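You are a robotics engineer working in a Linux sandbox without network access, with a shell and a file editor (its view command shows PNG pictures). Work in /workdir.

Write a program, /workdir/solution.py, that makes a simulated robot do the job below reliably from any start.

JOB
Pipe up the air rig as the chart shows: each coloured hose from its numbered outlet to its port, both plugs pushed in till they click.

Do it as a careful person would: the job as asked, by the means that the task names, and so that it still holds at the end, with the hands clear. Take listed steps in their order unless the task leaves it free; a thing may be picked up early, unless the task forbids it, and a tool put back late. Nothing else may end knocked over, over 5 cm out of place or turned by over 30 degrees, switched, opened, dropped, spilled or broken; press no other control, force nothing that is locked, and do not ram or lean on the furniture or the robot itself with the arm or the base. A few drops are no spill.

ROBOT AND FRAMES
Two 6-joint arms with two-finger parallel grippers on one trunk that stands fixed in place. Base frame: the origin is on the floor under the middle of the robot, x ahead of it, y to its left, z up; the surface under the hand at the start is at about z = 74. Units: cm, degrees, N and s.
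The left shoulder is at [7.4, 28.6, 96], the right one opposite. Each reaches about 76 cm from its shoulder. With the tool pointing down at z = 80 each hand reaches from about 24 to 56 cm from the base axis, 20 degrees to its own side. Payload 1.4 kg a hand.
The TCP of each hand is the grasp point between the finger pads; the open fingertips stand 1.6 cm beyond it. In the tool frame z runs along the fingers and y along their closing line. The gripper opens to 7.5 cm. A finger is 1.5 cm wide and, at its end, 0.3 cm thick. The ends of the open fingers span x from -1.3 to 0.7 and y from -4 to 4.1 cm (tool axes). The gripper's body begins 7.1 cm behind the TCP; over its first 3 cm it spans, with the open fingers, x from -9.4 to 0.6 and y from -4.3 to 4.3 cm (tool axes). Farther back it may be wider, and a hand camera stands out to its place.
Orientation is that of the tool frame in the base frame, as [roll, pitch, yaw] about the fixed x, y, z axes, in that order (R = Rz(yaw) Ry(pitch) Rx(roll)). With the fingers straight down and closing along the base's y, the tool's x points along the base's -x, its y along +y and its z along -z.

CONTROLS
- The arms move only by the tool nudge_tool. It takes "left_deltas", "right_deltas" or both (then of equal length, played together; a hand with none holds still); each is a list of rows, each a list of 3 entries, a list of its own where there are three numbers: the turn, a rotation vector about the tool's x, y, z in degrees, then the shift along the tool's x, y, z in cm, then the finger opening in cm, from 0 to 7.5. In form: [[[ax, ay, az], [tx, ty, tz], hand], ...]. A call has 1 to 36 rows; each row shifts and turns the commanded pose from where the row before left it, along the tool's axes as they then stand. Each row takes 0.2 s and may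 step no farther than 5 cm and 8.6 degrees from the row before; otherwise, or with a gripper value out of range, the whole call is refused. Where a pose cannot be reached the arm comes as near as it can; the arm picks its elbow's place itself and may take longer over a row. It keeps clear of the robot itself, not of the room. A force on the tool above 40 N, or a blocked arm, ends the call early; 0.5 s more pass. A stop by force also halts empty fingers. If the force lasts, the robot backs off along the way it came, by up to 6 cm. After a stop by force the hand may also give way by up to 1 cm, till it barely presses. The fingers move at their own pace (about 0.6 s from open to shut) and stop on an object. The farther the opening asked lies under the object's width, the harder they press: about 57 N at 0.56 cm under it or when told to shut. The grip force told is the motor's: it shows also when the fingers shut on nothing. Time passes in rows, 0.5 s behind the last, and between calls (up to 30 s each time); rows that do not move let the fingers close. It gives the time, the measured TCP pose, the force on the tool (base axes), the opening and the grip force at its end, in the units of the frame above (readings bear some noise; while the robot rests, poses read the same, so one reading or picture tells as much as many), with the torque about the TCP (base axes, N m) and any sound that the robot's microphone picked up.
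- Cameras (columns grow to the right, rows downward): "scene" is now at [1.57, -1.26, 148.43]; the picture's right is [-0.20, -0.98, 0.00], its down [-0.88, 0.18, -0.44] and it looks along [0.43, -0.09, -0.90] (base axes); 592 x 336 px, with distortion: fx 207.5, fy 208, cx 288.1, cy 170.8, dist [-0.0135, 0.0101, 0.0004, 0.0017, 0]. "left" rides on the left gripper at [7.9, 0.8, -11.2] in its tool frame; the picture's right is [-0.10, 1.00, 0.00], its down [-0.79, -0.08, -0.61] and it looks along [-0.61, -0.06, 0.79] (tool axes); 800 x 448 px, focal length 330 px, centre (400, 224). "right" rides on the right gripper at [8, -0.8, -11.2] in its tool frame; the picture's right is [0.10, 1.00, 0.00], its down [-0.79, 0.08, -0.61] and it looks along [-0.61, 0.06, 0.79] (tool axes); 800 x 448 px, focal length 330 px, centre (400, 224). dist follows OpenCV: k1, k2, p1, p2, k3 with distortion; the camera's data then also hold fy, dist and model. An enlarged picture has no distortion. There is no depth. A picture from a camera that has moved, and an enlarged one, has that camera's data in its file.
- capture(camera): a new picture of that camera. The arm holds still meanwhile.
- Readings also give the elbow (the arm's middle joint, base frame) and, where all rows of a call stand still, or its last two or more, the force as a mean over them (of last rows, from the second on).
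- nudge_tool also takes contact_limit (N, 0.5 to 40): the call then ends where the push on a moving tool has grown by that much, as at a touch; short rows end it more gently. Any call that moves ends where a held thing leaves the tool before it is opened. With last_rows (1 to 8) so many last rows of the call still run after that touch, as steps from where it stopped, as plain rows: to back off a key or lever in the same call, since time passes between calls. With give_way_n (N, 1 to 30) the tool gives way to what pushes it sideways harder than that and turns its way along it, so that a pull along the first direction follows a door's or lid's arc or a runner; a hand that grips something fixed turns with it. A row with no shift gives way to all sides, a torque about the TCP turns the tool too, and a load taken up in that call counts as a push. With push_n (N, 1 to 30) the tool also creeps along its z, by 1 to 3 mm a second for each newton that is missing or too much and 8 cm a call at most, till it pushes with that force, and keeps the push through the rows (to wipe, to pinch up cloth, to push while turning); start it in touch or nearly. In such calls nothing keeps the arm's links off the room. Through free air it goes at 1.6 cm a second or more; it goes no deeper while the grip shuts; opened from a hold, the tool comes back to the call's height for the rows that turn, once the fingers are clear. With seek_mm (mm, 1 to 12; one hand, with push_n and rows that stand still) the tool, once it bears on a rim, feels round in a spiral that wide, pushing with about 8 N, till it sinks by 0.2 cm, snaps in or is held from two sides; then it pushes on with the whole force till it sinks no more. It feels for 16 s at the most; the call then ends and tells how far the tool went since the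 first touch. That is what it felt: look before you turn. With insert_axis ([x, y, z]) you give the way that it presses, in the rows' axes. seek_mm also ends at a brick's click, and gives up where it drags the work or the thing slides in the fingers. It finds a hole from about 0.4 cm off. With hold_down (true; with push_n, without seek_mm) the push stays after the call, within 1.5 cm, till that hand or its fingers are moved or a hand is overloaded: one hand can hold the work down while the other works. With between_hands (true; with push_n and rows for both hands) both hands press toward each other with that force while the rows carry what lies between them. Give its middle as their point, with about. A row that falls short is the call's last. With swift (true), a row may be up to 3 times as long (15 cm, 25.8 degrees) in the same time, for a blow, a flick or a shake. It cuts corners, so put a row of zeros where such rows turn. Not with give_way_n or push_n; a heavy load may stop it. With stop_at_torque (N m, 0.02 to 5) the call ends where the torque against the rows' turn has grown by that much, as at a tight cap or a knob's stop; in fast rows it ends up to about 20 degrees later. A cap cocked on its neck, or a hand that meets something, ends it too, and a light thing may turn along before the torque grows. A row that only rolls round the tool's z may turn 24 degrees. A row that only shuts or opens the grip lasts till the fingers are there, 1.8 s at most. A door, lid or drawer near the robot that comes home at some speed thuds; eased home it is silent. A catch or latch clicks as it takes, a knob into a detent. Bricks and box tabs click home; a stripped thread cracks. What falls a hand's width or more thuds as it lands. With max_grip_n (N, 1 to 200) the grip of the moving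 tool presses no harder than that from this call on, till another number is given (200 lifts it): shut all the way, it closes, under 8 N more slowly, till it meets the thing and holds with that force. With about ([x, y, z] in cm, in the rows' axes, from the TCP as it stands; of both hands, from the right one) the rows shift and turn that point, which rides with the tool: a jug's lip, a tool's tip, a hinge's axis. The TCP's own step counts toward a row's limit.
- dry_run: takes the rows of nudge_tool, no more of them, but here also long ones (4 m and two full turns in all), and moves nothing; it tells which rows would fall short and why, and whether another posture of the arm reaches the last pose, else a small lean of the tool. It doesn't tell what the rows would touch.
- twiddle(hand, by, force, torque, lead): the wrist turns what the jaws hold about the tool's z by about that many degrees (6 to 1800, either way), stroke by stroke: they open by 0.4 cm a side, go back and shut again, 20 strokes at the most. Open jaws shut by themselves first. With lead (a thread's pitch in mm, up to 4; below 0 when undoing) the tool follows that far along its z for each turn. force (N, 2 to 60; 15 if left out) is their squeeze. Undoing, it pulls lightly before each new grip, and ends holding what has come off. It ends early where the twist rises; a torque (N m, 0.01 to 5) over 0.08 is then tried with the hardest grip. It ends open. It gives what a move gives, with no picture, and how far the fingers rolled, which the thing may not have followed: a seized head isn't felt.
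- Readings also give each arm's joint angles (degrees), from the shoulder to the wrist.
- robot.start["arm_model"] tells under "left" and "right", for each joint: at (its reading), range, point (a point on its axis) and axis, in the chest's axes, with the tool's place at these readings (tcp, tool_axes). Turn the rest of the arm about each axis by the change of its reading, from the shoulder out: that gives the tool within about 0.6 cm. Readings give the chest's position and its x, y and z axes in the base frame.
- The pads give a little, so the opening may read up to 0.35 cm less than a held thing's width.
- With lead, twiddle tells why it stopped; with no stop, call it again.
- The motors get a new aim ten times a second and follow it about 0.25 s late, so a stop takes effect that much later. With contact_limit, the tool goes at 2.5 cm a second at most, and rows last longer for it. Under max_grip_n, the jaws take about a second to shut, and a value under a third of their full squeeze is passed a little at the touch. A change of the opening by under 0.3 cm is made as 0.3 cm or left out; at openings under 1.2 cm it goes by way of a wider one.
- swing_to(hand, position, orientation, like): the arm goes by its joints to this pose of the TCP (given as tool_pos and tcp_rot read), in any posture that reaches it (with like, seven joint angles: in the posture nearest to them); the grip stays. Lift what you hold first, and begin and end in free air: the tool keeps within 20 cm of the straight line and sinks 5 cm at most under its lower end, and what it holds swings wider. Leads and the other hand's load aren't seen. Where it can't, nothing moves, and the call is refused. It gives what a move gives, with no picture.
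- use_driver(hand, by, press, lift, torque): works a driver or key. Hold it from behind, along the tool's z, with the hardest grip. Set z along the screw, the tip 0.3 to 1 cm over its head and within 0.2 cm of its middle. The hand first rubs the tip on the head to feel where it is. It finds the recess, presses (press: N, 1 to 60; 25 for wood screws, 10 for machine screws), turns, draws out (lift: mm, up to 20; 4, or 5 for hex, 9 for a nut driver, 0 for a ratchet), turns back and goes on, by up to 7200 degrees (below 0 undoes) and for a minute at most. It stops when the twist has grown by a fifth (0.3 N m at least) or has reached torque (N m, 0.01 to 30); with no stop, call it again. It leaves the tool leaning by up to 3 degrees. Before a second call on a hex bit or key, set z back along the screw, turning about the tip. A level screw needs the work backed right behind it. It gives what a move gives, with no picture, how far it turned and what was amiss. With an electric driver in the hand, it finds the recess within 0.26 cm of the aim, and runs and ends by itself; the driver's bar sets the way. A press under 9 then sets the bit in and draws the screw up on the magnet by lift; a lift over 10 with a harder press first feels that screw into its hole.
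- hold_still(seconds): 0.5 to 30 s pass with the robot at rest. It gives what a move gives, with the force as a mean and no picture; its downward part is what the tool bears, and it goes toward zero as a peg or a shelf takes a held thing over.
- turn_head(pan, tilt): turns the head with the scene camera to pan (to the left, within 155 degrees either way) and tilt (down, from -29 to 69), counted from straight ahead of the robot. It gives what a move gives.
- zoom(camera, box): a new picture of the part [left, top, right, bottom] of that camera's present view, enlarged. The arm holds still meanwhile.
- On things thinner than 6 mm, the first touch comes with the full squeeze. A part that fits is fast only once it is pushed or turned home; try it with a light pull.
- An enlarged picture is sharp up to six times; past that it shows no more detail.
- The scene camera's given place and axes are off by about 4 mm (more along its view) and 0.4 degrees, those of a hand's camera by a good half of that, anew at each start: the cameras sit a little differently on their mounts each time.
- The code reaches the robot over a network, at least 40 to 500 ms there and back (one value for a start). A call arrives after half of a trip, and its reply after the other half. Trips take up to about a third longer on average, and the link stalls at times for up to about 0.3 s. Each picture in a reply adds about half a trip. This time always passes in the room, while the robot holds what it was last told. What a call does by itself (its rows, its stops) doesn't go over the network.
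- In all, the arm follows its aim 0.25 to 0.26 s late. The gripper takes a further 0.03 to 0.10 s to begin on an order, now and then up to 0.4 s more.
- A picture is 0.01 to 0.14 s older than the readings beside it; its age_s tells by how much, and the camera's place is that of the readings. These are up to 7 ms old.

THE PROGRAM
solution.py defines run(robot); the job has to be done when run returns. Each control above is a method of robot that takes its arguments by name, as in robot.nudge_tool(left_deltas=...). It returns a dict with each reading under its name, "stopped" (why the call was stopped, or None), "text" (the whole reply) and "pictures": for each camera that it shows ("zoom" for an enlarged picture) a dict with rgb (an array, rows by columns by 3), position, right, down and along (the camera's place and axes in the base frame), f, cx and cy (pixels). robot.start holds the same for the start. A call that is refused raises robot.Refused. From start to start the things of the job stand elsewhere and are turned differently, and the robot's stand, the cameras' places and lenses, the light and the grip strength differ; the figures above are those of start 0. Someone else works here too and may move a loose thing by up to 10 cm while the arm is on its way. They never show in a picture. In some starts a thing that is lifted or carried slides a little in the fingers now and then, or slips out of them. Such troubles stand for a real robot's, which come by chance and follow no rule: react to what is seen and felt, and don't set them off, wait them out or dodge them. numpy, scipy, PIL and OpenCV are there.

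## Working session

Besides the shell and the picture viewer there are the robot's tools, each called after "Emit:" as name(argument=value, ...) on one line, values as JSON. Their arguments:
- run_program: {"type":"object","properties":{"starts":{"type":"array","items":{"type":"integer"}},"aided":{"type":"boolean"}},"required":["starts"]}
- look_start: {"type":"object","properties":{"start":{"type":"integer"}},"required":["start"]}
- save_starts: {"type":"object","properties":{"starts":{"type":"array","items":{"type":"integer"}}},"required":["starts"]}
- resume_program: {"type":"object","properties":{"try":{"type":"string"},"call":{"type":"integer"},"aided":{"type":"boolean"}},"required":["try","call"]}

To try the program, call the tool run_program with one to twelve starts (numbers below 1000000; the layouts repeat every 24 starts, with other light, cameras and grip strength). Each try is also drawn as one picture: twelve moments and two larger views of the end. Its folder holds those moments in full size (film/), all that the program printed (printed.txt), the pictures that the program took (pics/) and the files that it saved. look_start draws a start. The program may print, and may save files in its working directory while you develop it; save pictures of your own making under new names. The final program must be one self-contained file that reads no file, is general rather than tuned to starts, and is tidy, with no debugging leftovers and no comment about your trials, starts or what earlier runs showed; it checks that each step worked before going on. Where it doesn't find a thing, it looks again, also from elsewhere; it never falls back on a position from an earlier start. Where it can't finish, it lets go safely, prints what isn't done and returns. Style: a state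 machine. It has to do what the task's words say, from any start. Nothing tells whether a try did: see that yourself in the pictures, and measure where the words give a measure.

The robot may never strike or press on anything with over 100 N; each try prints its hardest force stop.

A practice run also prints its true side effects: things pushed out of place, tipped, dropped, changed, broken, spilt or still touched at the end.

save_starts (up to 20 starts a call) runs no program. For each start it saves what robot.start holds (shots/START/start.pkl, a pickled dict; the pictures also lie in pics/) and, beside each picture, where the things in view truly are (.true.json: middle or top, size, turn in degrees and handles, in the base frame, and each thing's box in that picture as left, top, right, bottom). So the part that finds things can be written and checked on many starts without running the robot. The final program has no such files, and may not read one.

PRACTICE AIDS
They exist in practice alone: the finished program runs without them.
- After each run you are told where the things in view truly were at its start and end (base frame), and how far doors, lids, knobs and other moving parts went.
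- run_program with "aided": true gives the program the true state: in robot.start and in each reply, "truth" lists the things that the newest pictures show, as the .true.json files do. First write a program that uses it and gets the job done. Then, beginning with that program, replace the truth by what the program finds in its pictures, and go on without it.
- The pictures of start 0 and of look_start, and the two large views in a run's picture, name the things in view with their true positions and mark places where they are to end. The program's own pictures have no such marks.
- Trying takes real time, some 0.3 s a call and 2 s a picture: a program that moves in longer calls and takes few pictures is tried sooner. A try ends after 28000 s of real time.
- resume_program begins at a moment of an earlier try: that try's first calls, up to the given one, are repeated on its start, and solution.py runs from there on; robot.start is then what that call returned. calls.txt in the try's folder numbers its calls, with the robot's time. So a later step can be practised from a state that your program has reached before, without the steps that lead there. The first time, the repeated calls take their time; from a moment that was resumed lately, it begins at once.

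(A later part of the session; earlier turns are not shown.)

```bash
cd /workdir && cat src/70_job.py; cat dev/hook.py; cat dev/b.sh
```

```text
# ---------------------------------------------------------------- the job

class Job:
    """The state machine: each state is a method that gives the next one."""
    MOST_ROUNDS = 70  # moves and recoveries in all
    AIMS = ((0, 0), (0, 0), (0, 0), (0, 0.2), (0, -0.2), (0.2, 0), (-0.2, 0))  # left and up, try by try at a socket
    # y (to the arm's own side), x, z and tilt of the hand's looks for the rig, and of those in reserve
    SEARCH = ((38, 42, 94, 10), (18, 42, 94, 15), (14, 27, 94, 5), (0, 40, 89, 28))
    WIDER_SEARCH = ((25, 30, 98, 25), (5, 30, 98, 25), (-5, 28, 92, 20), (12, 36, 90, 35))
    STATIONS = ((-2, 38), (-12, 22), (-26, 24), (-26, -2), (-12, 2), (-12, -18), (-26, -26), (-2, -38))  # rig axes

    def __init__(self, robot):
        self.robot = robot
        left, right = Arm(robot, "left"), Arm(robot, "right")
        left.other, right.other = right, left
        self.arms = {"left": left, "right": right}
        self.rig = Rig(self.arms)
        self.calibrated = set()
        self.chart = {}  # the two sockets of each colour
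        self.filled = {}  # the colour in each socket that has its plug
        self.clicked = set()
        self.lead = np.zeros(2)  # how far left and up a stroke at the socket has to be aimed
        self.doubts = Counter()  # how often the plug in a socket was let go without a click, or taken hold of again
        self.failures = []  # places where a grasp did not work
        self.rounds = self.tries = 0
        self.busy = None  # the arm that is over the bench
        self.bench = self.move = self.held = self.hole = self.sight = None

    def run(self):
        state = self.find_rig
        while state:
            try:
                state = state()
            except (Trouble, self.robot.Refused) as trouble:
                print("Trouble:", trouble)
                state = self.recover

    # ---- getting about

    def travel(self, arm, pose, opening=None, height=None):
        arm.move(*([pose] if self.rig.place is None else route(arm, self.rig, arm.pose, pose, height)), opening=opening)

    def park(self, arm):
        self.travel(arm, (np.array([24.0, 44.0 * SIDES[arm.side], 95.0]), hand_axes(0, 5)), 7.5)

    def go(self, arm, pose, opening=None):
        """Brings an arm to a pose, once the other one is out of the way."""
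        if self.busy is arm.other:
            self.park(arm.other)
        self.busy = arm
        self.travel(arm, pose, opening)

    def look_from(self, arm, place, heading, tilt):
        self.go(arm, within_reach(arm, (np.array(place, float), hand_axes(heading, tilt))), 7.5)
        return arm.look()

    # ---- finding things

    def find_rig(self):
        """Finds the rig with each hand's camera and calibrates that arm on it."""
        for arm in self.arms.values():
            self.park(arm)
        for side in sorted(set(SIDES) - self.calibrated):
            arm, sign, views, first = self.arms[side], SIDES[side], [], None
            for search in (self.SEARCH, self.WIDER_SEARCH):
                if first is None:
                    views += [self.look_from(arm, (x, y * sign, z), 0, tilt) for y, x, z, tilt in search]
                    views[0].balance()
                    first = next(filter(self.rig.find, sorted(views, key=lambda view: -len(ring_blobs(view)))), None)
            if first is None:
                print("The", side, "hand's camera does not find the rig.")
                return self.finish
            self.rig.measure_fingertips(views)
            for view in sorted(views, key=lambda view: np.linalg.norm(view.q - first.q))[1:]:
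                self.rig.add(view, reach=1.5)
            for y, heading, tilt in ((20, -30, 30), (-3, 15, 25), (10, 0, 30)):
                place = self.rig.place[0] - 11, y * sign, 87 if heading else 84
                self.rig.add(self.look_from(arm, place, heading * sign, tilt), reach=1.5)
            self.calibrated.add(side)
        return self.read_chart

    def read_chart(self):
        """Looks at the chart until each of its rows has been read the same from two places."""
        votes = Counter()
        for back, height, tilt in ((-7, 104, 46), (-12, 107, 42), (-4, 102, 50)):
            for side, across, heading in (("right", -2, 8), ("left", 9, -8), ("left", 15, -15), ("right", -8, 12)):
                x, y, _ = self.rig.point([back, across, 0])
                votes.update(chart_rows(self.look_from(self.arms[side], (x, y, height), heading, tilt), self.rig))
                rows = sorted(row for row, count in votes.most_common(len(OUTLETS)) if count >= 2)
                if len({entry for row in rows for entry in row}) == 3 * len(OUTLETS):
                    self.chart = {colour: (outlet, port) for outlet, colour, port in rows}
                    return self.survey
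        print("The chart cannot be read.")
        return self.finish

    def survey(self):
        """Looks over the bench and the sockets."""
        if self.rounds >= self.MOST_ROUNDS:
            return self.finish
        stations, views = [self.rig.point([u, v, 0]) for u, v in self.STATIONS], []
        for arm in sorted(self.arms.values(), key=lambda arm: arm is not self.busy):
            own = [place for place in stations if (place[1] > 0) == (arm.side == "left")]
            for x, y, _ in sorted(own, key=lambda place: abs(place[1]), reverse=arm is not self.busy):
                place = np.array([max(x, 25), y, 94])
                tilt = next((tilt for tilt in (0, 5, 10) if arm.reaches((place, hand_axes(0, tilt)))), 15)
                views.append(self.look_from(arm, place, 0, tilt))
                label_view(views[-1], self.rig)
        self.filled = {}
        for colour, names in self.chart.items():
            for name in names:
                shown = plug_shown(views, self.rig, name, colour)
                if name in self.clicked and shown is not False or shown and self.doubts[name] > 2:
                    self.filled[name] = colour
                elif shown and self.doubts[name]:
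                    return self.plan_retake(name, colour)
        loose = Counter(colour for colour, names in self.chart.items() for name in names if name not in self.filled)
        if not loose:
            proud = [name for name in proud_plugs(views, self.rig, self.filled) if self.doubts[name] < 2]
            return self.plan_retake(proud[0], self.filled[proud[0]]) if proud else self.finish
        self.bench = Bench(self.rig, views, loose, self.filled)
        self.bench.guess_hidden(loose, self.filled)
        return self.choose

    def choose(self):
        self.rounds += 1
        self.move = Planner(self.rig, self.bench, self.chart, self.filled, self.failures).next_move()
        if self.move:
            return self.take_hose if self.move.grasp.by_hose else self.take_plug
        if not self.failures:
            return self.finish
        self.failures.clear()
        return self.survey

    # ---- taking and laying down

    def hover(self, place, heading, hint=None):
        """Looks from just above a grasp; gives what that view shows of the bench."""
        arm, plug, grasp = self.move[:3]
        arm.adrift = True
        self.go(arm, grip_pose(place, heading, grasp.tilt, 5.5 + plug.rise), 3.0)
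        view = arm.look()
        label_view(view, self.rig)
        return Bench(self.rig, [view], {plug.colour: 2}, self.filled, hint)

    def shut_on(self, pose, opening, narrowest, widest):
        """Goes down to a pose and shuts the fingers there on something of such a width."""
        arm = self.move.arm
        if not hand_fits(self.rig, pose, margin=-0.1):
            raise Trouble("the hand has no room")
        arm.move(shifted(pose, 1.9 * UP), opening=opening)
        arm.settle(shifted(pose, 1.7 * UP), GRIP, 0.15, 3)
        arm.move(shifted(pose, 0.2 * UP), step=0.6)
        arm.settle(pose, GRIP, 0.15, 2)
        arm.play([], 0.0, still=5)
        if not narrowest < arm.width < widest:
            raise Trouble("the fingers shut on %.1f cm" % arm.width)

    def grip_plug(self, plug, pose, opening):
        """Takes a plug by its sleeve, and notes how it sits in the fingers."""
        self.shut_on(pose, opening, 1.0, 1.4)
        tool = self.move.arm.pose[1]
        along = unit(tool.T @ plug.axes[:, 0] * [1, 0, 1])
        left = np.array([0, np.sign(tool[:, 1] @ plug.axes[:, 1]), 0])
        self.held = Plug(plug.colour, GRIP + SET_BACK * along, np.c_[along, left, np.cross(along, left)])
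        self.tries, self.lead = 0, np.zeros(2)

    def take_plug(self):
        plug, grasp = self.move[1:3]
        swing = grasp.heading - plug.heading
        self.failures.append(grasp.place)
        for _ in range(2):
            expected, bench = plug, self.hover(plug.place, plug.heading + swing, plug)
            plug = min(bench.plugs, key=lambda plug: np.linalg.norm(plug.place - expected.place), default=None)
            if plug is None or np.linalg.norm(plug.place - expected.place) > 2.5 or abs(wrap(plug.heading - expected.heading)) > 35:
                raise Trouble("the plug is not where it was")
            if np.linalg.norm(plug.place - expected.place) < 1.2:
                break
        heading, room = plug.heading + swing, bench.room(plug, bench.hose_at(plug))
        place, opening, _ = straddle(bench, room, plug.point(-SET_BACK), heading, SLEEVE_RADIUS)
        self.grip_plug(plug, grip_pose(place, heading, grasp.tilt, TOUCH + plug.rise), opening)
        self.failures.pop()
        return self.draw_back

    def draw_back(self):
        """Draws the plug back before it is lifted, so that its nose does not take another hose along."""
        arm = self.move.arm
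        back = -level(heading_of(arm.pose[1] @ self.held.axes[:, 0]))
        for distance in (4, 3, 2):
            pose = shifted(arm.pose, distance * back + 0.7 * UP)
            if arm.reaches(pose) and hand_fits(self.rig, pose):
                arm.move(pose, step=1.0)
                break
        return self.carry if self.move.socket else self.lay

    def take_hose(self):
        plug, grasp = self.move[1:3]
        self.failures.append(grasp.place)
        bench = self.hover(grasp.place, grasp.heading)
        stretch = bench.stretch_at(plug.colour, grasp.place, grasp.heading)
        if stretch is None or abs(wrap(stretch[1] - grasp.heading)) > 35:
            raise Trouble("the hose is not where it was")
        place, heading, cells = stretch
        place, opening, _ = straddle(bench, bench.room(passed=cells), place, heading, HOSE_RADIUS + 0.15)
        self.shut_on(grip_pose(place, heading, grasp.tilt, TOUCH), opening, 0.12, 0.7)
        self.move.arm.play([], max_grip_n=HOSE_SQUEEZE)
        self.held = plug
        return self.draw_clear

    def draw_clear(self):
        """Draws a hose that lies beside the rig outward, so that its plugs do not catch on the rig's corner."""
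        arm = self.move.arm
        depth, across, _ = self.rig.local(arm.pose[0])
        if depth > -4:
            outward = np.sign(across) * 8 * self.rig.axes[:, 1] - 2 * self.rig.axes[:, 0]
            arm.move(shifted(arm.pose, 2 * UP), within_reach(arm, shifted(arm.pose, 2 * UP + outward)), step=1.5)
        return self.lay

    def lay(self):
        """Lays what is held on its spot."""
        arm, _, grasp, _, spot = self.move
        pose = grip_pose(*spot, grasp.tilt, 0.1)
        self.travel(arm, shifted(pose, 2.5 * UP), height=DRAG if grasp.by_hose else None)
        arm.move(shifted(pose, 0.5 * UP), step=0.7)
        arm.settle(pose, GRIP, 0.25, 2)
        return self.let_go

    def put_back(self):
        """Gives up a plug for now: it goes back to where it lay."""
        self.hole = None
        self.failures.append(self.move.grasp.place)
        self.move = self.move._replace(socket=None, spot=self.move.grasp[:2])
        return self.lay

    def let_go(self):
        arm = self.busy
        if self.hole is not None and self.move.socket not in self.clicked:
            self.doubts[self.move.socket] += 1
        self.held = self.hole = None
        arm.play([], max(2.6, arm.opening), still=4, max_grip_n=200)
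        arm.move(within_reach(arm, shifted(arm.pose, 5 * UP)), step=1.5)
        return self.survey if self.chart else self.find_rig

    # ---- plugging in

    def entry(self, depth):
        """The hand's pose with the held plug's tip so deep in the socket."""
        return placing(self.held, self.hole + (depth - TIP) * self.rig.axes[:, 0], self.rig.axes)

    def tip(self):
        """Where the held plug's tip is from the socket's mouth: inward, to the left and up."""
        place, tool = self.move.arm.pose
        return (place + tool @ self.held.point(TIP) - self.hole) @ self.rig.axes

    def press(self, force, rows, still=3):
        """Pushes the held plug along the socket's axis, building the force up over some rows; says if it clicked."""
        arm = self.move.arm
        arm.anchor()
        before = arm.command
        target = arm.joints_for(self.entry(max(self.tip()[0], 0) + 0.15 * np.sign(force)))
        command = target + np.clip((target - arm.q) / 0.3, -1, 1) * arm.lag(target)
        command += arm.strain(target, self.held.place, force * self.rig.axes[:, 0])
        arm.play([before + (command - before) * (k + 1) / rows for k in range(rows)], still=still)
        if arm.width < 0.8:
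            raise Trouble("the plug has left the fingers")
        return "snap" in arm.reply["text"]

    def shove(self, force, rows):
        """Presses and slackens again; says if the plug clicked."""
        arm = self.move.arm
        clicked = self.press(force, rows)
        arm.play([arm.q])
        return clicked or "snap" in arm.reply["text"]

    def stroke(self, depth, force=0.0):
        """Runs the tip along the socket's axis to a depth; gives how far beside its aim it ended."""
        arm, aim = self.move.arm, np.add(self.AIMS[self.tries], (0, DROOP))
        start, end = (shifted(self.entry(d), self.rig.axes[:, 1:] @ (aim + self.lead)) for d in (depth - 1.5, depth))
        arm.stroke(start, end, arm.strain(arm.q, self.held.place, force * self.rig.axes[:, 0]))
        return self.tip()[1:] - aim

    def carry(self):
        hole = self.rig.socket(self.move.socket)
        self.clicked.discard(self.move.socket)
        self.travel(self.move.arm, placing(self.held, hole - (TIP + 3.0) * self.rig.axes[:, 0], self.rig.axes))
        self.hole = hole
        return self.align

    def align(self):
        """Stops the plug's tip before its socket, and sees how the two stand to each other."""
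        arm = self.move.arm
        if arm.width < 0.8:
            raise Trouble("the plug has left the fingers")
        if self.tries >= len(self.AIMS):
            return self.put_back
        miss = self.stroke(-1.5)
        if self.tries == 0:
            self.lead -= miss
        view = arm.look(HAND_ZOOM)
        self.held = fit_held(view, self.held)
        if self.held.score < 0.2 or not hand_fits(self.rig, self.entry(1.4), margin=-0.8):
            return self.put_back
        seen, score = find_hole(view, self.rig, self.move.socket, self.held)
        self.hole = seen if score > 0.6 else self.hole
        self.sight = unit(self.held.point(TIP) - (view.position - view.tool[0]) @ view.tool[1])
        return self.push

    def push(self):
        """Feels the tip into the socket. Where it meets the rim instead, that tells how far from the camera it is."""
        miss, touch = self.stroke(0.3, 3), self.tip()[0]
        if self.shove(12, 4):
            return self.check
        if self.tip()[0] > touch + 0.15:
            return self.seat
        self.lead -= miss
        self.held.place = self.held.place - self.sight * np.clip(touch, -0.6, 0.6) / (self.sight @ self.held.axes[:, 0])
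        self.tries += 1
        return self.align

    def seat(self):
        """Pushes a plug that has found its socket home."""
        for force in (21, 23, 25):
            if self.shove(force, 8) or self.move.socket in self.clicked:
                return self.check
        return self.withdraw

    def check(self):
        """Tries the plug that has clicked with a light pull, and presses it up again."""
        depth = self.tip()[0]
        self.shove(-4, 3)
        if self.tip()[0] < depth - 0.7:
            return self.withdraw
        self.shove(12, 3)
        self.clicked.add(self.move.socket)
        print("The", self.held.colour, "plug has clicked into", self.move.socket)
        return self.let_go

    def withdraw(self):
        """Draws the plug back from its socket for another try; one that sticks stays there for now."""
        self.tries += 1
        self.clicked.discard(self.move.socket)
        self.move.arm.move(self.entry(-2.0), step=0.8)
        if self.tip()[0] > 0:
            return self.let_go
        return self.align if self.tries < 2 else self.put_back

    def plan_retake(self, name, colour):
        self.rounds += 1
        self.doubts[name] += 1
        plug = seated_plug(self.rig, name, colour)
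        grasp = Grasp(plug.point(-12), plug.heading, PLUG_TILTS[0], 2.6, False)
        self.move = Move(arms_for(self.rig, name)[0], plug, grasp, name, None)
        return self.retake

    def retake(self):
        """Takes hold again of a plug that sits in its socket but is not home."""
        arm, plug, grasp, name, _ = self.move
        pose = socket_pose(self.rig, name)
        arm.adrift = True
        self.go(arm, shifted(pose, 3.5 * UP), grasp.opening)
        self.grip_plug(plug, pose, grasp.opening)
        self.hole = arm.pose[0] + arm.pose[1] @ self.held.point(SEATED)
        return self.seat

    # ---- ending

    def recover(self):
        """After trouble: puts a held plug back where it lay, or lets go, and then looks again."""
        self.rounds += 1
        if self.rounds > self.MOST_ROUNDS + 6:
            return self.report
        for arm in self.arms.values():
            arm.adrift = True
        if self.busy is None:
            return self.find_rig
        if self.held and self.busy.width > 0.8 and (self.hole is None or self.tip()[0] < -0.5):
            if self.move.socket or self.move.spot[0] is not self.move.grasp.place:
                return self.put_back
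        return self.let_go

    def finish(self):
        self.rounds = max(self.rounds, self.MOST_ROUNDS)
        for arm in self.arms.values():
            self.park(arm)
        return self.report

    def report(self):
        missing = [name for name in Rig.SOCKETS if name not in self.clicked]
        print("Not done: no plug has clicked into " + ", ".join(missing) if missing else "All hoses are plugged in.")


def run(robot):
    Job(robot).run()

# ---- dev hook
import pickle, time as _time, builtins as _b, traceback as _tb
np.set_printoptions(precision=2, suppress=True, linewidth=200)
LOG = []; DBG = open('dbg.txt', 'w'); BRIEF = []
def print(*a): _b.print(*a, file=DBG, flush=True)
class _Robot:
    def __init__(s, robot):
        s._r = robot; s.start = robot.start; s.Refused = robot.Refused; s.n = 0; s.truth = {}; s.t = 0
    def __getattr__(s, name):
        f = getattr(s._r, name)
        def g(**k):
            try: r = f(**k)
            except s.Refused as e: print('  REFUSED', name, str(e)[:200]); raise
            s.n += 1; s.t = r.get('t', s.t)
            if r.get('truth') is not None: s.truth = r['truth']
            odd = [l for l in r['text'].split('\n') if ('heard' in l and 'snap' not in l) or 'short' in l]
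            if odd or (r.get('stopped') and 'blocked' not in r['stopped']): print('  TEXT', s.n, TAG[0], name, str(odd)[:200], (r.get('stopped') or '')[:110])
            return r
        return g
_look = Arm.look
def look(s, box=None):
    v = _look(s, box); j = JOB[0]
    LOG.append(dict(n=s.robot.n, side=s.side, box=box, reply={k: x for k, x in s.reply.items() if k not in ('pictures', 'truth', 'text', 'arm_model')},
                    truth=s.robot.truth, offset=s.offset.copy(), mount=s.mount.copy(), base=s.base.copy(), gains=s.gains.copy(), q=s.q.copy(), tag=TAG[0], rig=j.rig.place, held=j.held and (j.held.colour, j.held.place, j.held.axes), socket=j.move and j.move.socket, filled=dict(j.filled), qs={k: a.q.copy() for k, a in j.arms.items()}, k=len(MAPS), failures=list(j.failures)))
    if TAG[0] == 'survey': VIEWS.append(v); del VIEWS[:-8]
    return v
Arm.look = look
TAG = ['']; VIEWS = []; Job.MOST_ROUNDS = 34
PAL=np.array([(0,100,255),(255,0,0),(255,220,0),(0,0,0),(0,170,0),(220,220,200),(255,0,255),(120,120,120)],np.uint8)
def draw_bench(b,move=None,k=2):
    im=cv2.resize(PAL[b.map],None,fx=k,fy=k,interpolation=cv2.INTER_NEAREST)
    P=lambda p:tuple(int((i+.5)*k) for i in b.cells(p)[::-1])
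    m=cv2.resize(np.uint8(b.fixed),None,fx=k,fy=k,interpolation=cv2.INTER_NEAREST)>0; im[m]=im[m]*0.8
    for p in b.plugs: cv2.arrowedLine(im,P(p.point(-2)),P(p.point(3)),[int(c) for c in PAL[COLOURS.index(p.colour)]] if p.score else (255,128,0),6,tipLength=.3)
    for n in Rig.SOCKETS: cv2.circle(im,P(b.rig.socket(n)),3,(0,255,255),-1)
    if move:
        cv2.circle(im,P(move.grasp.place),10,(200,0,200),2)
        cv2.line(im,P(move.grasp.place),P(b.rig.socket(move.socket) if move.socket else move.spot[0]),(200,0,200),1)
        if move.spot: cv2.arrowedLine(im,P(move.spot[0]),P(move.spot[0]+3*level(move.spot[1])),(200,0,200),3)
    return im
MAPS = []
def _wrap(name):
    f = getattr(Job, name)
    def g(s):
        TAG[0] = name; t0 = _time.process_time()
        if name in ('put_back', 'withdraw', 'retake', 'recover'): print('  >', name, s.robot.n); BRIEF.append('T' if name == 'retake' else name[0].upper())
        r = f(s)
        if name == 'find_rig': print('rig', s.rig.place, len(s.rig.fingertips), [a.mount for a in s.arms.values()])
        if name == 'read_chart': print('chart', s.robot.n, s.chart)
        if name == 'survey' and VIEWS:
            odd = [(n, plug_shown(VIEWS[-8:], s.rig, n, c)) for c, ns in s.chart.items() for n in ns]
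            odd = [o for o in odd if o[1] != (o[0] in s.clicked)]
            if odd: print('  SHOWN', odd)
        if name == 'check': BRIEF.append('+' if r.__name__ != 'withdraw' and r != s.withdraw else '?')
        if name == 'lay': BRIEF.append('h' if s.move.grasp.by_hose else 'l')
        if name == 'choose':
            m = s.move; G = m and m.grasp
            print('#%d call %d t %.0f n=%d cpu %.1f' % (len(MAPS), s.robot.n, s.robot.t, sum(p.score > 0 for p in s.bench.plugs), _time.process_time() - t0), m and '%s %s %s h%.0f t%.0f o%.1f %s -> %s' % (m.arm.side, m.plug.colour + (' r%.1f' % m.plug.rise) * int(m.plug.rise > 0.15), G.place[:2], G.heading, G.tilt, G.opening, 'HOSE' * G.by_hose, m.socket or (m.spot[0][:2], round(m.spot[1]))))
            MAPS.append(0); cv2.imwrite('map%02d.png' % (len(MAPS) - 1), draw_bench(s.bench, m)[::-1, ::-1, ::-1])
        if name == 'align' and s.hole is not None:
            print('  held', s.held.place, 'pitch %.1f score %.2f' % (np.degrees(np.arcsin((hand_axes(0, s.move.grasp.tilt) @ s.held.axes)[2, 0])), s.held.score), 'hole', (s.hole - s.rig.socket(s.move.socket))[1:], 'tip', s.tip())
        return r
    setattr(Job, name, g)
for _n in ('find_rig', 'read_chart', 'survey', 'choose', 'take_plug', 'take_hose', 'draw_back', 'draw_clear', 'lay', 'put_back', 'let_go', 'carry', 'align', 'push', 'seat', 'check', 'withdraw', 'retake', 'recover', 'finish'): _wrap(_n)
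JOB = []; PLAYS = []
_play = Arm.play
def play(s, commands, opening=None, still=2, via=(), **k):
    q0 = s.q.copy(); r = _play(s, commands, opening, still, via, **k); j = JOB[0]
    PLAYS.append(dict(n=s.robot.n, side=s.side, tag=TAG[0], k=len(MAPS), q0=q0, cmd=commands[-1] if len(commands) else None, q=s.q.copy(), stop=r, offset=s.offset, base=s.base, mount=s.mount,
        reply={k: x for k, x in s.reply.items() if k.startswith(s.side)}, snap='snap' in s.reply['text'], held=j.held and (j.held.place, j.held.axes), hole=j.hole))
    return r
Arm.play = play
_settle = Arm.settle
def settle(s, pose, point=np.zeros(3), within=0.08, tries=5):
    e = _settle(s, pose, point, within, tries)
    if tries == 2 and TAG[0] != 'lay': print('  settled %.2f' % e, s.pose[0] + s.pose[1] @ point - pose[0] - pose[1] @ point)
    return e
Arm.settle = settle
_press, _shove = Job.press, Job.shove
def press(s, force, rows, still=3):
    r = _press(s, force, rows, still); a = s.move.arm; PLAYS[-1]['force'] = force
    if force > 2: _b.print('    F', force, s.tip(), a.force, 'STOP' * bool(a.reply['stopped']), 'SNAP' * r, file=DBG, end='' if force > 5 else '\n')
    return r
def shove(s, force, rows):
    r = _shove(s, force, rows); print('    ->', s.tip()); return r
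Job.press, Job.shove = press, shove
_stroke = Job.stroke
def stroke(s, depth, force=0.0):
    m = _stroke(s, depth, force); PLAYS[-1]['force'] = force
    if force: print('    poke', s.tries, s.tip(), 'lead', s.lead); BRIEF.append('.' * (s.tries > 0))
    return m
Job.stroke = stroke
_init = Job.__init__
def _i(s, r): _init(s, r); JOB.append(s)
Job.__init__ = _i
_run = run
def run(robot):
    r = _Robot(robot)
    try: _run(r)
    except Exception: print(_tb.format_exc()); _b.print('CRASH', _tb.format_exc()[-300:])
    finally:
        pickle.dump(dict(start={k: x for k, x in robot.start.items() if k != 'pictures'}, log=LOG, plays=PLAYS), open('log.pkl', 'wb'))
        _b.print('calls', r.n, 't', r.t, 'cpu', round(_time.process_time(), 1), ''.join(BRIEF), len(JOB[0].clicked)); DBG.close()
cd /workdir && cat src/*.py dev/hook.py > solution.py && python -m py_compile solution.py && rm -rf __pycache__
```

```bash
cd /workdir && cat src/25_chart.py src/30_plug.py src/40_bench.py
```

```text
# ---------------------------------------------------------------- the chart

OUTLETS = [name for name in Rig.SOCKETS if name.isdigit()]
PORTS = [name for name in Rig.SOCKETS if not name.isdigit()]
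CHART_CELL = 0.1


def chart_patch(view, rig, heading):
    """The picture of what stands behind the rig, leaning back like a chart with this heading, as seen from straight ahead."""
    left, up = np.meshgrid(np.arange(42, -36, -CHART_CELL), np.arange(30, 0, -CHART_CELL))
    points = np.dstack([0.37 * up, left, 0.93 * up]) @ frame(heading).T
    return view.sample(view.project(rig.point(points + [17, 0, TABLE - Rig.HEIGHT])))


def chart_bars(patch):
    """The left and right end of each colour's bar, or None unless they all stand in one column."""
    bars = {}
    for colour in sorted(COLOURS, key=lambda colour: colour == "black"):
        strength = cv2.morphologyEx(tint(patch, colour), cv2.MORPH_TOPHAT, np.ones((21, 1)))
        mask = cv2.morphologyEx(np.uint8(strength > 0.35), cv2.MORPH_OPEN, np.ones((3, 25)))
        count, blobs, stats, middles = cv2.connectedComponentsWithStats(mask)
        fits = [k for k in range(1, count) if 90 < stats[k, cv2.CC_STAT_WIDTH] < 200 and stats[k, cv2.CC_STAT_HEIGHT] < 28
                and all(abs(middles[k, 0] - ends[:, 0].mean()) < 40 and abs(middles[k, 1] - ends[:, 1].mean()) > 20
                        for ends in bars.values())]
        if not fits:
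            return None
        rows, columns = np.nonzero(blobs == max(fits, key=lambda k: strength[blobs == k].sum()))
        ends = np.array([columns.min(), columns.max()])
        bars[colour] = np.c_[ends, np.polyval(np.polyfit(columns, rows, 1), ends)]
    return bars


def shape_of(ink):
    """The ink of a word, stretched to a fixed size; the product of two such shapes tells how alike they are."""
    left, top, width, height = cv2.boundingRect(np.uint8(ink > 0.5))
    shape = cv2.resize(np.float32(ink[top:top + height, left:left + width]), (48, 16), interpolation=cv2.INTER_AREA)
    shape = cv2.GaussianBlur(shape, (0, 0), 1.2)
    return unit((shape - shape.mean()).ravel())


def printed(word):
    canvas = np.zeros((80, 260), np.uint8)
    return shape_of(cv2.putText(canvas, word, (10, 60), cv2.FONT_HERSHEY_SIMPLEX, 2, 255, 7) / 255)


def last_word(patch, ends):
    """The shape of the last word in the box to the right of a bar."""
    along, across = np.meshgrid(np.arange(1.03, 2.24, 0.004), np.arange(-0.12, 0.12, 0.004))
    way = ends[1] - ends[0]
    pixels = ends[0] + along[..., None] * way + across[..., None] * [0, way[0]]
    grey = cv2.remap(patch.mean(axis=2), np.float32(pixels), None, cv2.INTER_CUBIC)
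    dark, paper = np.percentile(grey, [2, 70])
    ink = np.clip((paper - grey) / (paper - dark + 1e-6), 0, 1)
    _, blobs, stats, _ = cv2.connectedComponentsWithStats(np.uint8(ink > 0.5))
    letters = np.isin(blobs, [k for k, (_, top, _, height, area) in enumerate(stats)
                              if top > 0 and 18 < height < 44 and area > 80])
    columns = np.flatnonzero(letters.any(axis=0))
    if len(columns) == 0:
        return np.zeros(48 * 16)
    gaps = np.flatnonzero(np.diff(columns) > 11)
    letters[:, :columns[gaps[-1] + 1 if len(gaps) else 0]] = False
    return shape_of(ink * cv2.dilate(np.uint8(letters), np.ones((3, 3))))


def chart_rows(view, rig):
    """The outlet, colour and port of those rows of the chart that a view shows plainly.
    The chart has a row for each outlet, in the order of their numbers."""
    patches = (chart_patch(view, rig, heading) for heading in range(-15, 16, 3))
    found = [(patch, bars) for patch in patches for bars in [chart_bars(patch)] if bars]
    if not found:
        return []
    patch, bars = min(found, key=lambda pair: abs(sum(ends[1, 1] - ends[0, 1] for ends in pair[1].values())))
    colours = sorted(bars, key=lambda colour: bars[colour][:, 1].mean())
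    words = np.array([printed(name.split()[-1]) for name in PORTS])
    likeness = np.array([words @ last_word(patch, bars[colour]) for colour in colours])
    rows, columns = linear_sum_assignment(-likeness)
    plain = likeness[rows, columns] > 0.7
    return [(OUTLETS[row], colours[row], PORTS[columns[row]]) for row in rows if plain[row] or plain.sum() == len(rows) - 1]

# ---------------------------------------------------------------- plugs

COLOURS = ("blue", "red", "yellow", "black", "green")
HOSE_RADIUS = 0.25
SLEEVE_RADIUS = 0.65
TIP = 3.03  # from the sleeve's middle to the tip of the nose
TAIL = 1.92  # and to where the hose begins
SEATED = 1.8  # and to the mouth of the socket that it is in


def tint(rgb, colour):
    """How much each pixel has of a hose colour, however bright the light; for black, how dark it is."""
    red, green, blue = np.moveaxis(np.log(rgb + np.float32(0.03)), -1, 0)
    if colour == "red":
        return red - green - 0.5 * np.abs(green - blue)
    if colour == "green":
        return green - np.maximum(red, blue)
    if colour == "blue":
        return blue - red
    if colour == "yellow":
        return np.minimum(red, green) - blue - 0.1
    return -np.maximum(np.maximum(red, green), blue)


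def plug_part(sides, *rings):
    """The corners of a convex part of the plug, from (place along the axis, radius) of its rings."""
    angles = (np.arange(sides) + 0.5) * 2 * np.pi / sides
    return np.vstack([np.c_[np.full(sides, x), r * np.cos(angles), r * np.sin(angles)] for x, r in rings])


PLUG_PARTS = [  # from the hose to the nose: corners, and whether it has the hose's colour
    (plug_part(12, (-TAIL - 1.0, HOSE_RADIUS), (-TAIL - 0.02, HOSE_RADIUS)), True),
    (plug_part(16, (-TAIL - 0.02, 0.34), (-TAIL, 0.34)), True),
    (plug_part(16, (-TAIL, 0.36), (-1.13, 0.47)), False),
    (plug_part(8, (-1.13, 0.704), (1.13, 0.704)), True),
    (plug_part(16, (1.13, 0.61), (1.63, 0.61)), False),
    (plug_part(16, (1.63, 0.3), (TIP - 0.2, 0.3), (TIP, 0.2)), False),
]


class Plug:
    """A plug's colour and pose: the middle of its sleeve, and axes with x toward the nose."""

    def __init__(self, colour, place, axes, score=0.0):
        self.colour, self.place, self.axes, self.score = colour, place, axes, score

    @property
    def heading(self):
        return heading_of(self.axes[:, 0])

    @property
    def rise(self):
        """How far above the bench it lies."""
        return max(self.place[2] - TABLE - SLEEVE_RADIUS, 0.0)

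    def point(self, along):
        return self.place + along * self.axes[:, 0]

    def outline(self, view, spacing=0.14):
        """Points on the plug's edges that a view shows (plug axes), the edges' directions, and their kind:
        1 where the hose's colour lies inside the edge, -1 where it lies outside, 0 between greys."""
        camera = (view.position - self.place) @ self.axes
        parts = sorted(PLUG_PARTS, key=lambda part: max(part[0][:, 0].min() - camera[0], camera[0] - part[0][:, 0].max()))
        hulls = []
        for corners, _ in parts:
            pixels = view.project(self.place + corners @ self.axes.T)
            order = cv2.convexHull(np.float32(pixels), returnPoints=False)[:, 0]
            hulls.append((corners[order], pixels[order]))
        scale = view.f / np.linalg.norm(camera)
        found = []
        for k, (corners, pixels) in enumerate(hulls):
            lengths = np.linalg.norm(np.roll(pixels, -1, axis=0) - pixels, axis=1)
            marks = np.arange(spacing / 2, lengths.sum() / scale, spacing) * scale
            side = np.searchsorted(np.cumsum(lengths), marks)
            ways = (np.roll(corners, -1, axis=0) - corners)[side]
            points = corners[side] + ways * (1 - (np.cumsum(lengths)[side] - marks) / lengths[side])[:, None]
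            spots = view.project(self.place + points @ self.axes.T)
            within = [depth_inside(other, spots) / scale for _, other in hulls]
            shown = points[:, 0] > -TAIL - 0.95
            for nearer in within[:k]:
                shown &= nearer < -0.03
            behind = np.zeros(len(points))
            for other in range(len(parts) - 1, k, -1):
                behind[within[other] > 0.02] = parts[other][1]
            kind = parts[k][1] - behind
            shown &= (kind != 0) | (not parts[k][1])
            found.append((points[shown], unit(ways[shown]), kind[shown]))
        return [np.concatenate(column) for column in zip(*found)]


def depth_inside(polygon, spots):
    """How far spots lie inside a convex polygon; below zero outside it."""
    sides = unit(np.roll(polygon, -1, axis=0) - polygon)
    away = spots[:, None] - polygon
    return (sides[:, 0] * away[..., 1] - sides[:, 1] * away[..., 0]).min(axis=1)


class Edges:
    """The edges of a view round a plug, blurred by some length, to hold poses of the plug against."""

    def __init__(self, view, plug, blur):
        self.view = view
        scale = view.f / np.linalg.norm(plug.place - view.position)
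        middle = view.project(plug.place)
        self.corner = np.clip(middle - 6 * scale, 0, np.array(view.rgb.shape[1::-1]) - 8).astype(int)
        end = np.maximum(middle + 6 * scale, self.corner + 8).astype(int)
        crop = view.colours[self.corner[1]:end[1], self.corner[0]:end[0]]
        sigma = max(blur * scale, 0.5)
        layers = cv2.GaussianBlur(np.dstack([tint(crop, plug.colour), tint(crop, "black")]), (0, 0), sigma)
        slopes = [cv2.Sobel(layers, cv2.CV_32F, dx, 1 - dx) for dx in (1, 0)]
        self.slopes = np.dstack(slopes) * np.float32(np.hypot(sigma, 0.8) * 2.5 / 8)
        self.points, self.ways, self.kind = plug.outline(view)

    def scores(self, places, axes):
        """How well the outline lies on edges for each of many poses, from 0 to 1."""
        points = places[:, None] + self.points @ axes.transpose(0, 2, 1)
        pixels = self.view.project(points)
        ways = unit(self.view.project(points + 0.1 * self.ways @ axes.transpose(0, 2, 1)) - pixels)
        slopes = self.view.sample(pixels - self.corner, self.slopes)
        inward = slopes[..., 2:] * ways[..., :1] - slopes[..., :2] * ways[..., 1:]
        hue = inward[..., 0] * self.kind
        grey = np.abs(inward[..., 1])
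        fits = np.where(self.kind != 0, hue / (np.abs(hue) + 0.3), 0.6 * grey / (grey + 0.15))
        return (fits * self.view.holds(pixels, 1)).sum(axis=1) / np.where(self.kind != 0, 1.0, 0.6).sum()


def fit_plug(views, plug, spread, blurs=(0.2, 0.1, 0.04), draws=150):
    """The pose near a plug's that best suits the views. The spread says how far it may lie off:
    along, to the left and up (plug axes), then by turns about the left and the up axis."""
    random = np.random.default_rng(0)
    spread = np.array(spread, float)
    mean, cover = np.zeros(5), np.diag(spread ** 2 + 1e-10)
    best = plug

    def poses(changes):
        turns = Rotation.from_rotvec(np.c_[0 * changes[:, 0], changes[:, 3:]], degrees=True).as_matrix()
        return plug.place + changes[:, :3] @ plug.axes.T, plug.axes @ turns

    for blur in blurs:
        edges = [Edges(view, best, blur) for view in views]
        for _ in range(4):
            changes = np.vstack([mean, random.multivariate_normal(mean, cover, draws, method="cholesky")])
            scores = np.mean([edge.scores(*poses(changes)) for edge in edges], axis=0)
            ranks = np.argsort(-scores + 0.002 * ((changes / (spread + 1e-5)) ** 2).sum(axis=1))
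            elite = changes[ranks[:draws // 8]]
            cover = 0.8 * (elite - mean).T @ (elite - mean) / len(elite) + 0.2 * cover
            mean = elite[:draws // 20].mean(axis=0)
        places, axes = poses(mean[None])
        best = Plug(plug.colour, places[0], axes[0], np.mean([edge.scores(places, axes)[0] for edge in edges]))
        cover = cover + np.diag((0.15 * spread) ** 2) * blur / blurs[0]
    return best


# ---------------------------------------------------------------- the bench

BARE, OTHER, UNSEEN = 5, 6, 7  # labels beside those of the five colours


def box(xs, ys, zs):
    return np.array(list(itertools.product(xs, ys, zs)), float)


RIG_PARTS = [box((0, 6.6), (-28.8, 21.4), (-3.6, 2.9)), box((0.6, 6.6), (-29.2, 22.6), (2.9, 7.6))]  # rig axes


def gripper_parts(opening):
    """The corners of the gripper's convex parts, in tool axes."""
    parts = [box((-9.6, 0.7), (-4.6, 4.6), (-14.0, -6.6))]
    for side in (-1, 1):
        inner, tip, root = side * opening / 2, side * (opening / 2 + 0.35), side * (opening / 2 + 2.4)
        parts.append(np.vstack([box((-0.7, 0.4), (inner, tip), (1.6,)), box((0.9,), (inner, root), (-6.3,)),
                                box((-6.3,), (inner, root), (-4.7,))]))
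        parts.append(box((-9.6, 0.9), (inner, root), (-7.5, -5.4)))
    return parts


def paint(canvas, view, corners, value, margin=0):
    """Fills the outline of a convex body in a picture."""
    if view.depth(corners).max() > 1:
        front, back = (corners[(view.depth(corners) > 1) == side] for side in (True, False))
        cuts = [a + (b - a) * (view.depth(a) - 1) / (view.depth(a) - view.depth(b)) for a in front for b in back]
        hull = cv2.convexHull(np.int32(np.round(view.project(np.vstack([front] + cuts)))))
        cv2.fillConvexPoly(canvas, hull, value)
        if margin:
            cv2.polylines(canvas, [hull], True, value, 2 * margin)


def colour_labels(view):
    """Gives each pixel a label by its colour: a hose colour's index, BARE bench, or something OTHER."""
    colours = view.colours
    light = colours.max(axis=2)
    small = cv2.resize(light, None, fx=0.25, fy=0.25, interpolation=cv2.INTER_AREA)
    bench = cv2.morphologyEx(small, cv2.MORPH_CLOSE, cv2.getStructuringElement(cv2.MORPH_ELLIPSE, (17, 17)))
    bench = cv2.resize(cv2.blur(bench, (5, 5)), light.shape[::-1])
    labels = np.full(light.shape, OTHER, np.uint8)
    warmth = cv2.blur(colours[..., 0] - colours[..., 2], (5, 5)) / (light + 0.03)
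    labels[(warmth > 0.04) & (light > 0.5 * bench)] = BARE
    labels[light < 0.42 * bench] = COLOURS.index("black")
    for colour, least in (("yellow", 0.4), ("green", 0.2), ("blue", 0.25), ("red", 0.3)):
        labels[tint(colours, colour) > least] = COLOURS.index(colour)
    return labels


def label_view(view, rig):
    """Labels a view's pixels, with UNSEEN for the robot, and notes which of them cannot show the bench."""
    labels = colour_labels(view)
    for part in gripper_parts(view.opening):
        paint(labels, view, view.tool[0] + part @ view.tool[1].T, UNSEEN, 5)
    place, axes, _, joints = view.arm.other.links(view.arm.other.q)
    paint(labels, view, place + box((-10, 10), (-7, 7), (-22, 2.5)) @ axes.T, UNSEEN, 5)
    paint(labels, view, (joints[2:5, None] + box(*[(-5, 5)] * 3)).reshape(-1, 3), UNSEEN, 5)
    view.rig_labels = labels.copy()
    for part in RIG_PARTS:
        paint(labels, view, rig.point(part), UNSEEN, 2)
    rows, columns = np.indices(labels.shape)
    ground = view.on_level(np.dstack([columns, rows]), TABLE)
    local = rig.local(ground)
    behind = (local[..., 0] > 3) & (local[..., 1] > -27) & (local[..., 1] < 20)
    far = np.linalg.norm(ground - view.position, axis=2) > 65
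    labels[behind | far | (local[..., 0] > 26) | (ground[..., 0] < 14)] = UNSEEN
    view.labels = labels


def socket_labels(view, rig, name):
    """The labels of a view where a socket's plug would have its sleeve; None unless it shows that place well."""
    points = rig.socket(name) + box((-2.5, -2.1, -1.7, -1.3), (-0.25, 0, 0.25), (0.3,)) @ rig.axes.T
    pixels = view.project(points)
    if np.linalg.norm(points[0] - view.position) > 50 or not view.holds(pixels, 2).all():
        return None
    labels = view.rig_labels[tuple(np.int32(np.round(pixels)).T[::-1])]
    return None if (labels == UNSEEN).any() else labels


def plug_shown(views, rig, name, colour):
    """Whether the views show a plug of this colour in a socket; None where too few of them see that place."""
    seen = [socket_labels(view, rig, name) for view in views]
    shares = [np.mean(labels == COLOURS.index(colour)) for labels in seen if labels is not None]
    return bool(np.median(shares) > 0.45) if len(shares) >= 2 else None


def seated_plug(rig, name, colour):
    return Plug(colour, rig.socket(name) - SEATED * rig.axes[:, 0], rig.axes)


def proud_plugs(views, rig, filled):
    """The sockets whose plugs stand out farther than the others do."""
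    excess = {name: [] for name in filled}
    for view in views:
        plugs = {name: fit_plug([view], seated_plug(rig, name, colour), [0.3, 0.2, 0, 0, 1], (0.1, 0.04), 80)
                 for name, colour in filled.items() if socket_labels(view, rig, name) is not None}
        depths = {name: rig.local(plug.place)[0] for name, plug in plugs.items() if plug.score > 0.3}
        if len(depths) >= 3:
            for name, depth in depths.items():
                excess[name].append(np.median(list(depths.values())) - depth)
    return [name for name in filled if excess[name] and np.median(excess[name]) > 0.11]


def likeness(view, labels, colour, places, headings):
    """How well the labels suit a plug lying at each of these poses, up to 1."""
    marks = [(-0.8, 0, 1), (0, 0, 1), (0.8, 0, 1), (-0.6, 0.4, 1), (-0.6, -0.4, 1), (0.6, 0.4, 1), (0.6, -0.4, 1),
             (-2.6, 0, 2), (-3.2, 0, 2), (2.7, 0, -2), (3.6, 0, -2), (-2.7, 0.9, -1), (-2.7, -0.9, -1),
             (0, 1.4, -1), (0, -1.4, -1)]
    along, beside, weight = np.array(marks).T
    ahead = level(headings).T if np.ndim(headings) == 0 else np.array([level(h) for h in headings])
    points = places[:, None] + along[:, None] * ahead[:, None] + beside[:, None] * np.cross(UP, ahead)[:, None]
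    mask = cv2.GaussianBlur(np.float32(labels == COLOURS.index(colour)), (0, 0), 1.0)
    return view.sample(view.project(points), mask) @ weight / weight.clip(0).sum()


def spot_plugs(view, colour, hint=None):
    """The plugs of a colour that lie on the bench in a view, the likeliest first; the hint is a plug seen before."""
    labels, height = view.labels, hint.place[2] if hint else TABLE + SLEEVE_RADIUS
    inside = cv2.distanceTransform(np.uint8(labels == COLOURS.index(colour)), cv2.DIST_L2, 5)
    pixels = np.argwhere((inside > 2.5) & (inside >= cv2.dilate(inside, np.ones((5, 5)))))[:, ::-1]
    places = view.on_level(pixels, height)
    widths = (2 * inside[pixels[:, 1], pixels[:, 0]] - 1) * view.depth(places) / view.f
    tried, plugs = [], [fit_plug([view], hint, [0.6, 0.5, 0, min(8 * hint.rise, 8), 6])] if hint else []
    for k in np.argsort(-widths):
        if not 0.85 < widths[k] < 2.4 or len(tried) > 7 or any(np.linalg.norm(places[k] - p) < 1.3 for p in tried):
            continue
        tried.append(places[k])
        trials = box((-0.6, -0.3, 0, 0.3, 0.6), (-0.6, -0.3, 0, 0.3, 0.6), range(0, 360, 10))
        spots = places[k] + trials * [1, 1, 0]
        likes = likeness(view, labels, colour, spots, trials[:, 2])
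        if likes.max() > 0.5:
            best = likes.argmax()
            guess = Plug(colour, spots[best], frame(trials[best, 2]))
            plugs.append(fit_plug([view], guess, [0.3, 0.2, 0, 0, 6], (0.15, 0.06), 80))
    plugs = sorted((plug for plug in plugs if plug.score > 0.3), key=lambda plug: -plug.score)
    return [p for k, p in enumerate(plugs) if all(np.linalg.norm(p.place - q.place) > 1.1 for q in plugs[:k])]


def hide_plug(canvas, view, plug, value, margin=0.0):
    """Fills the outline of a plug in a picture, with a margin."""
    for corners, _ in PLUG_PARTS[1:]:
        paint(canvas, view, plug.place + corners @ plug.axes.T, value, int(round(margin * view.f / view.depth(plug.place))))


class Bench:
    """What some views show of the bench: the loose plugs, and a map of all that lies on it."""
    CELL = 0.25
    POINTS = np.dstack([*np.mgrid[14:86:CELL, -68:72:CELL], np.full((288, 560), TABLE + HOSE_RADIUS)])

    def __init__(self, rig, views, loose, filled, hint=None):
        """loose: how many plugs of each colour to look for; filled: the colour in each socket that is done."""
        self.rig = rig
        self.plugs = [plug for colour in loose for plug in self.gather(views, colour, filled, hint)[:loose[colour]]]
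        self.map = np.full(self.POINTS.shape[:2], UNSEEN, np.uint8)
        best = np.zeros(self.map.shape)
        for view in views:
            labels = view.labels.copy()
            for plug in self.plugs:
                outline = np.zeros_like(labels)
                hide_plug(outline, view, plug, 1, 0.3)
                labels[(outline > 0) & np.isin(labels, [COLOURS.index(plug.colour), COLOURS.index("black"), OTHER])] = BARE
            seen = cv2.remap(labels, np.float32(view.project(self.POINTS)), None, cv2.INTER_NEAREST, borderValue=UNSEEN)
            sharpness = (view.position[2] - TABLE) / ((self.POINTS - view.position) ** 2).sum(axis=2)
            better = (seen != UNSEEN) & (view.depth(self.POINTS) > 2) & (sharpness > best)
            self.map[better], best[better] = seen[better], sharpness[better]
        specks = cv2.morphologyEx(np.uint8(self.map == OTHER), cv2.MORPH_OPEN, np.ones((2, 2))) == 0
        self.map[(self.map == OTHER) & specks] = BARE
        self.local = rig.local(self.POINTS)
        self.fixed = np.zeros(self.map.shape, bool)  # under plugged plugs, and hoses on their way down from them
        for name, colour in filled.items():
            socket, tail = rig.socket(name), rig.socket(name) - 4 * rig.axes[:, 0]
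            raised = (self.map == COLOURS.index(colour)) & self.near(tail, tail - 3 * rig.axes[:, 0], 3.5)
            self.fixed |= self.near(socket, tail, 1.5) | (cv2.dilate(np.uint8(raised), np.ones((7, 7))) > 0)

    def gather(self, views, colour, filled, hint):
        """The plugs of a colour that the views agree on, the surest first. Where the lines of sight
        to one meet well above the bench, it lies on other hoses."""
        sockets = [seated_plug(self.rig, name, colour).place for name in filled if filled[name] == colour]
        rises, found, ranked = np.arange(0, 2.6, 0.1), [], []
        for view in views:
            for plug in spot_plugs(view, colour, hint):
                sight = view.position - plug.place
                if all(np.linalg.norm(np.cross(unit(sight), place - view.position)) > 1.6 for place in sockets):
                    weight = plug.score * (30 / np.linalg.norm(sight)) ** 0.5
                    found.append((weight, plug, plug.place + np.outer(rises, sight / sight[2])))
        found.sort(key=lambda sighting: -sighting[0])
        while found:
            weights, plugs, lines = zip(*found)
            apart = np.linalg.norm(lines - lines[0], axis=2)
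            meeting = np.argmax(weights @ np.exp(-(apart / 0.6) ** 2) - 0.1 * rises)
            same = apart[:, meeting] < 1.25
            plugs[0].place = lines[0][max(meeting - 3, 0)]
            ranked.append((weights[0] + 0.3 * same @ weights, plugs[0]))
            found = list(itertools.compress(found, ~same))
        return [plug for weight, plug in sorted(ranked, key=lambda pair: -pair[0]) if weight > 0.45]

    def guess_hidden(self, loose, filled):
        """Adds a plug without a score where a hose runs out of sight before its plug is found."""
        for colour, count in loose.items():
            ends = [plug.point(-TAIL) for plug in self.plugs if plug.colour == colour]
            _, parts, stats, _ = cv2.connectedComponentsWithStats(np.uint8((self.map == COLOURS.index(colour)) & ~self.fixed))
            own = (parts > 0) & (stats[parts, cv2.CC_STAT_AREA] >= 12)
            if len(ends) >= count or not own.any():
                continue
            ends += [self.rig.socket(name) - 8 * self.rig.axes[:, 0] for name in filled if filled[name] == colour]
            points = self.POINTS[own]
            if ends:
                length = self.trace(colour, points[np.linalg.norm(points - ends[0], axis=1).argmin()])[own]
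                end = points[np.where(np.isfinite(length), length, -1).argmax()]
            else:
                end = points[self.local[own][:, 0].argmax()]
            heading = heading_of(end - points[np.linalg.norm(points - end, axis=1) < 3].mean(axis=0))
            self.plugs.append(Plug(colour, end + TAIL * level(heading), frame(heading)))

    def cells(self, points):
        index = np.round((points[..., :2] - self.POINTS[0, 0, :2]) / self.CELL).astype(int)
        index = np.clip(index, 0, np.array(self.map.shape) - 1)
        return index[..., 0], index[..., 1]

    def near(self, start, end, radius):
        """The cells within a radius of a stretch."""
        mask = np.zeros(self.map.shape, np.uint8)
        ends = [tuple(int(i) for i in self.cells(point)[::-1]) for point in (start, end)]
        return cv2.line(mask, *ends, 1, max(1, int(2 * radius / self.CELL))) > 0

    def room(self, own=None, passed=None):
        """Each cell's distance from the nearest thing, below zero within one, leaving out one plug and some cells."""
        taken = self.map != BARE
        if passed is not None:
            taken &= ~passed
        for plug in self.plugs:
            if plug is not own:
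                taken |= self.near(plug.point(-1.3), plug.point(1.1), 0.7) | self.near(plug.place, plug.point(2.8), 0.35)
        taken |= self.fixed
        outside, inside = (cv2.distanceTransform(np.uint8(mask), cv2.DIST_L2, 5) for mask in (~taken, taken))
        return np.where(taken, 0.5 - inside, outside - 0.5) * self.CELL

    def hose_at(self, plug):
        """The cells of a plug's own hose just behind it."""
        return (self.map == COLOURS.index(plug.colour)) & self.near(plug.place, plug.point(-6), 2.0)

    def trace(self, colour, start):
        """How far along a hose each of its cells lies from a point; it may pass under other things."""
        own = self.map == COLOURS.index(colour)
        passable = (cv2.dilate(np.uint8(own), np.ones((9, 9))) > 0) & (self.map != BARE)
        passable = cv2.dilate(np.uint8(passable), np.ones((3, 3))) > 0
        front = self.near(start, start, 1.0)
        length = np.where(front, 0.0, np.inf)
        for step in range(1, int(46 / self.CELL)):
            kernel = cv2.getStructuringElement(cv2.MORPH_CROSS if step % 2 else cv2.MORPH_RECT, (3, 3))
            front = (cv2.dilate(np.uint8(front), kernel) > 0) & passable & np.isinf(length)
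            length[front] = 1.0 + step * self.CELL
        return np.where(own, length, np.inf)

    def stretches(self, plug, length):
        """Straight bits of a plug's traced hose: place, heading toward the plug, and length from it.
        Where the hose crosses itself, they follow the branch that bends least."""
        found = [(plug.point(-TAIL), plug.heading, 0.0)]
        for along in np.arange(2.5, 30, 1.0):
            count, parts = cv2.connectedComponents(np.uint8(np.abs(length - along) < 1.3))
            last, bits = found[-1], []
            for part in range(1, count):
                points, lengths = self.POINTS[parts == part], length[parts == part]
                if len(points) < 10:
                    continue
                spread, ways = np.linalg.eigh(np.cov(points[:, :2].T))
                if spread[0] < 0.3 ** 2 and spread[1] > 0.55 ** 2:
                    way = -ways[:, 1] * np.sign(np.cov(points[:, :2] @ ways[:, 1], lengths)[0, 1])
                    bits.append((points.mean(axis=0), heading_of(way), along))
            if bits:
                bit = min(bits, key=lambda bit: abs(wrap(bit[1] - last[1])))
                if abs(wrap(bit[1] - last[1])) < 20 + 12 * (along - last[2]):
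                    found.append(bit)
        return found[1:]

    def stretch_at(self, colour, place, heading):
        """The place and heading of the bit of hose nearest to these, and its cells; None where there is none."""
        own = (self.map == COLOURS.index(colour)) & self.near(place - level(heading), place + level(heading), 1.5)
        if own.sum() < 10:
            return None
        parts = cv2.connectedComponents(np.uint8(own))[1]
        own = parts == parts[own][np.linalg.norm(self.POINTS[own] - place, axis=1).argmin()]
        points = self.POINTS[own]
        if len(points) < 10:
            return None
        way = np.linalg.eigh(np.cov(points.T))[1][:, 2]
        way *= np.sign(way @ level(heading))
        return points.mean(axis=0), heading_of(way), own
```

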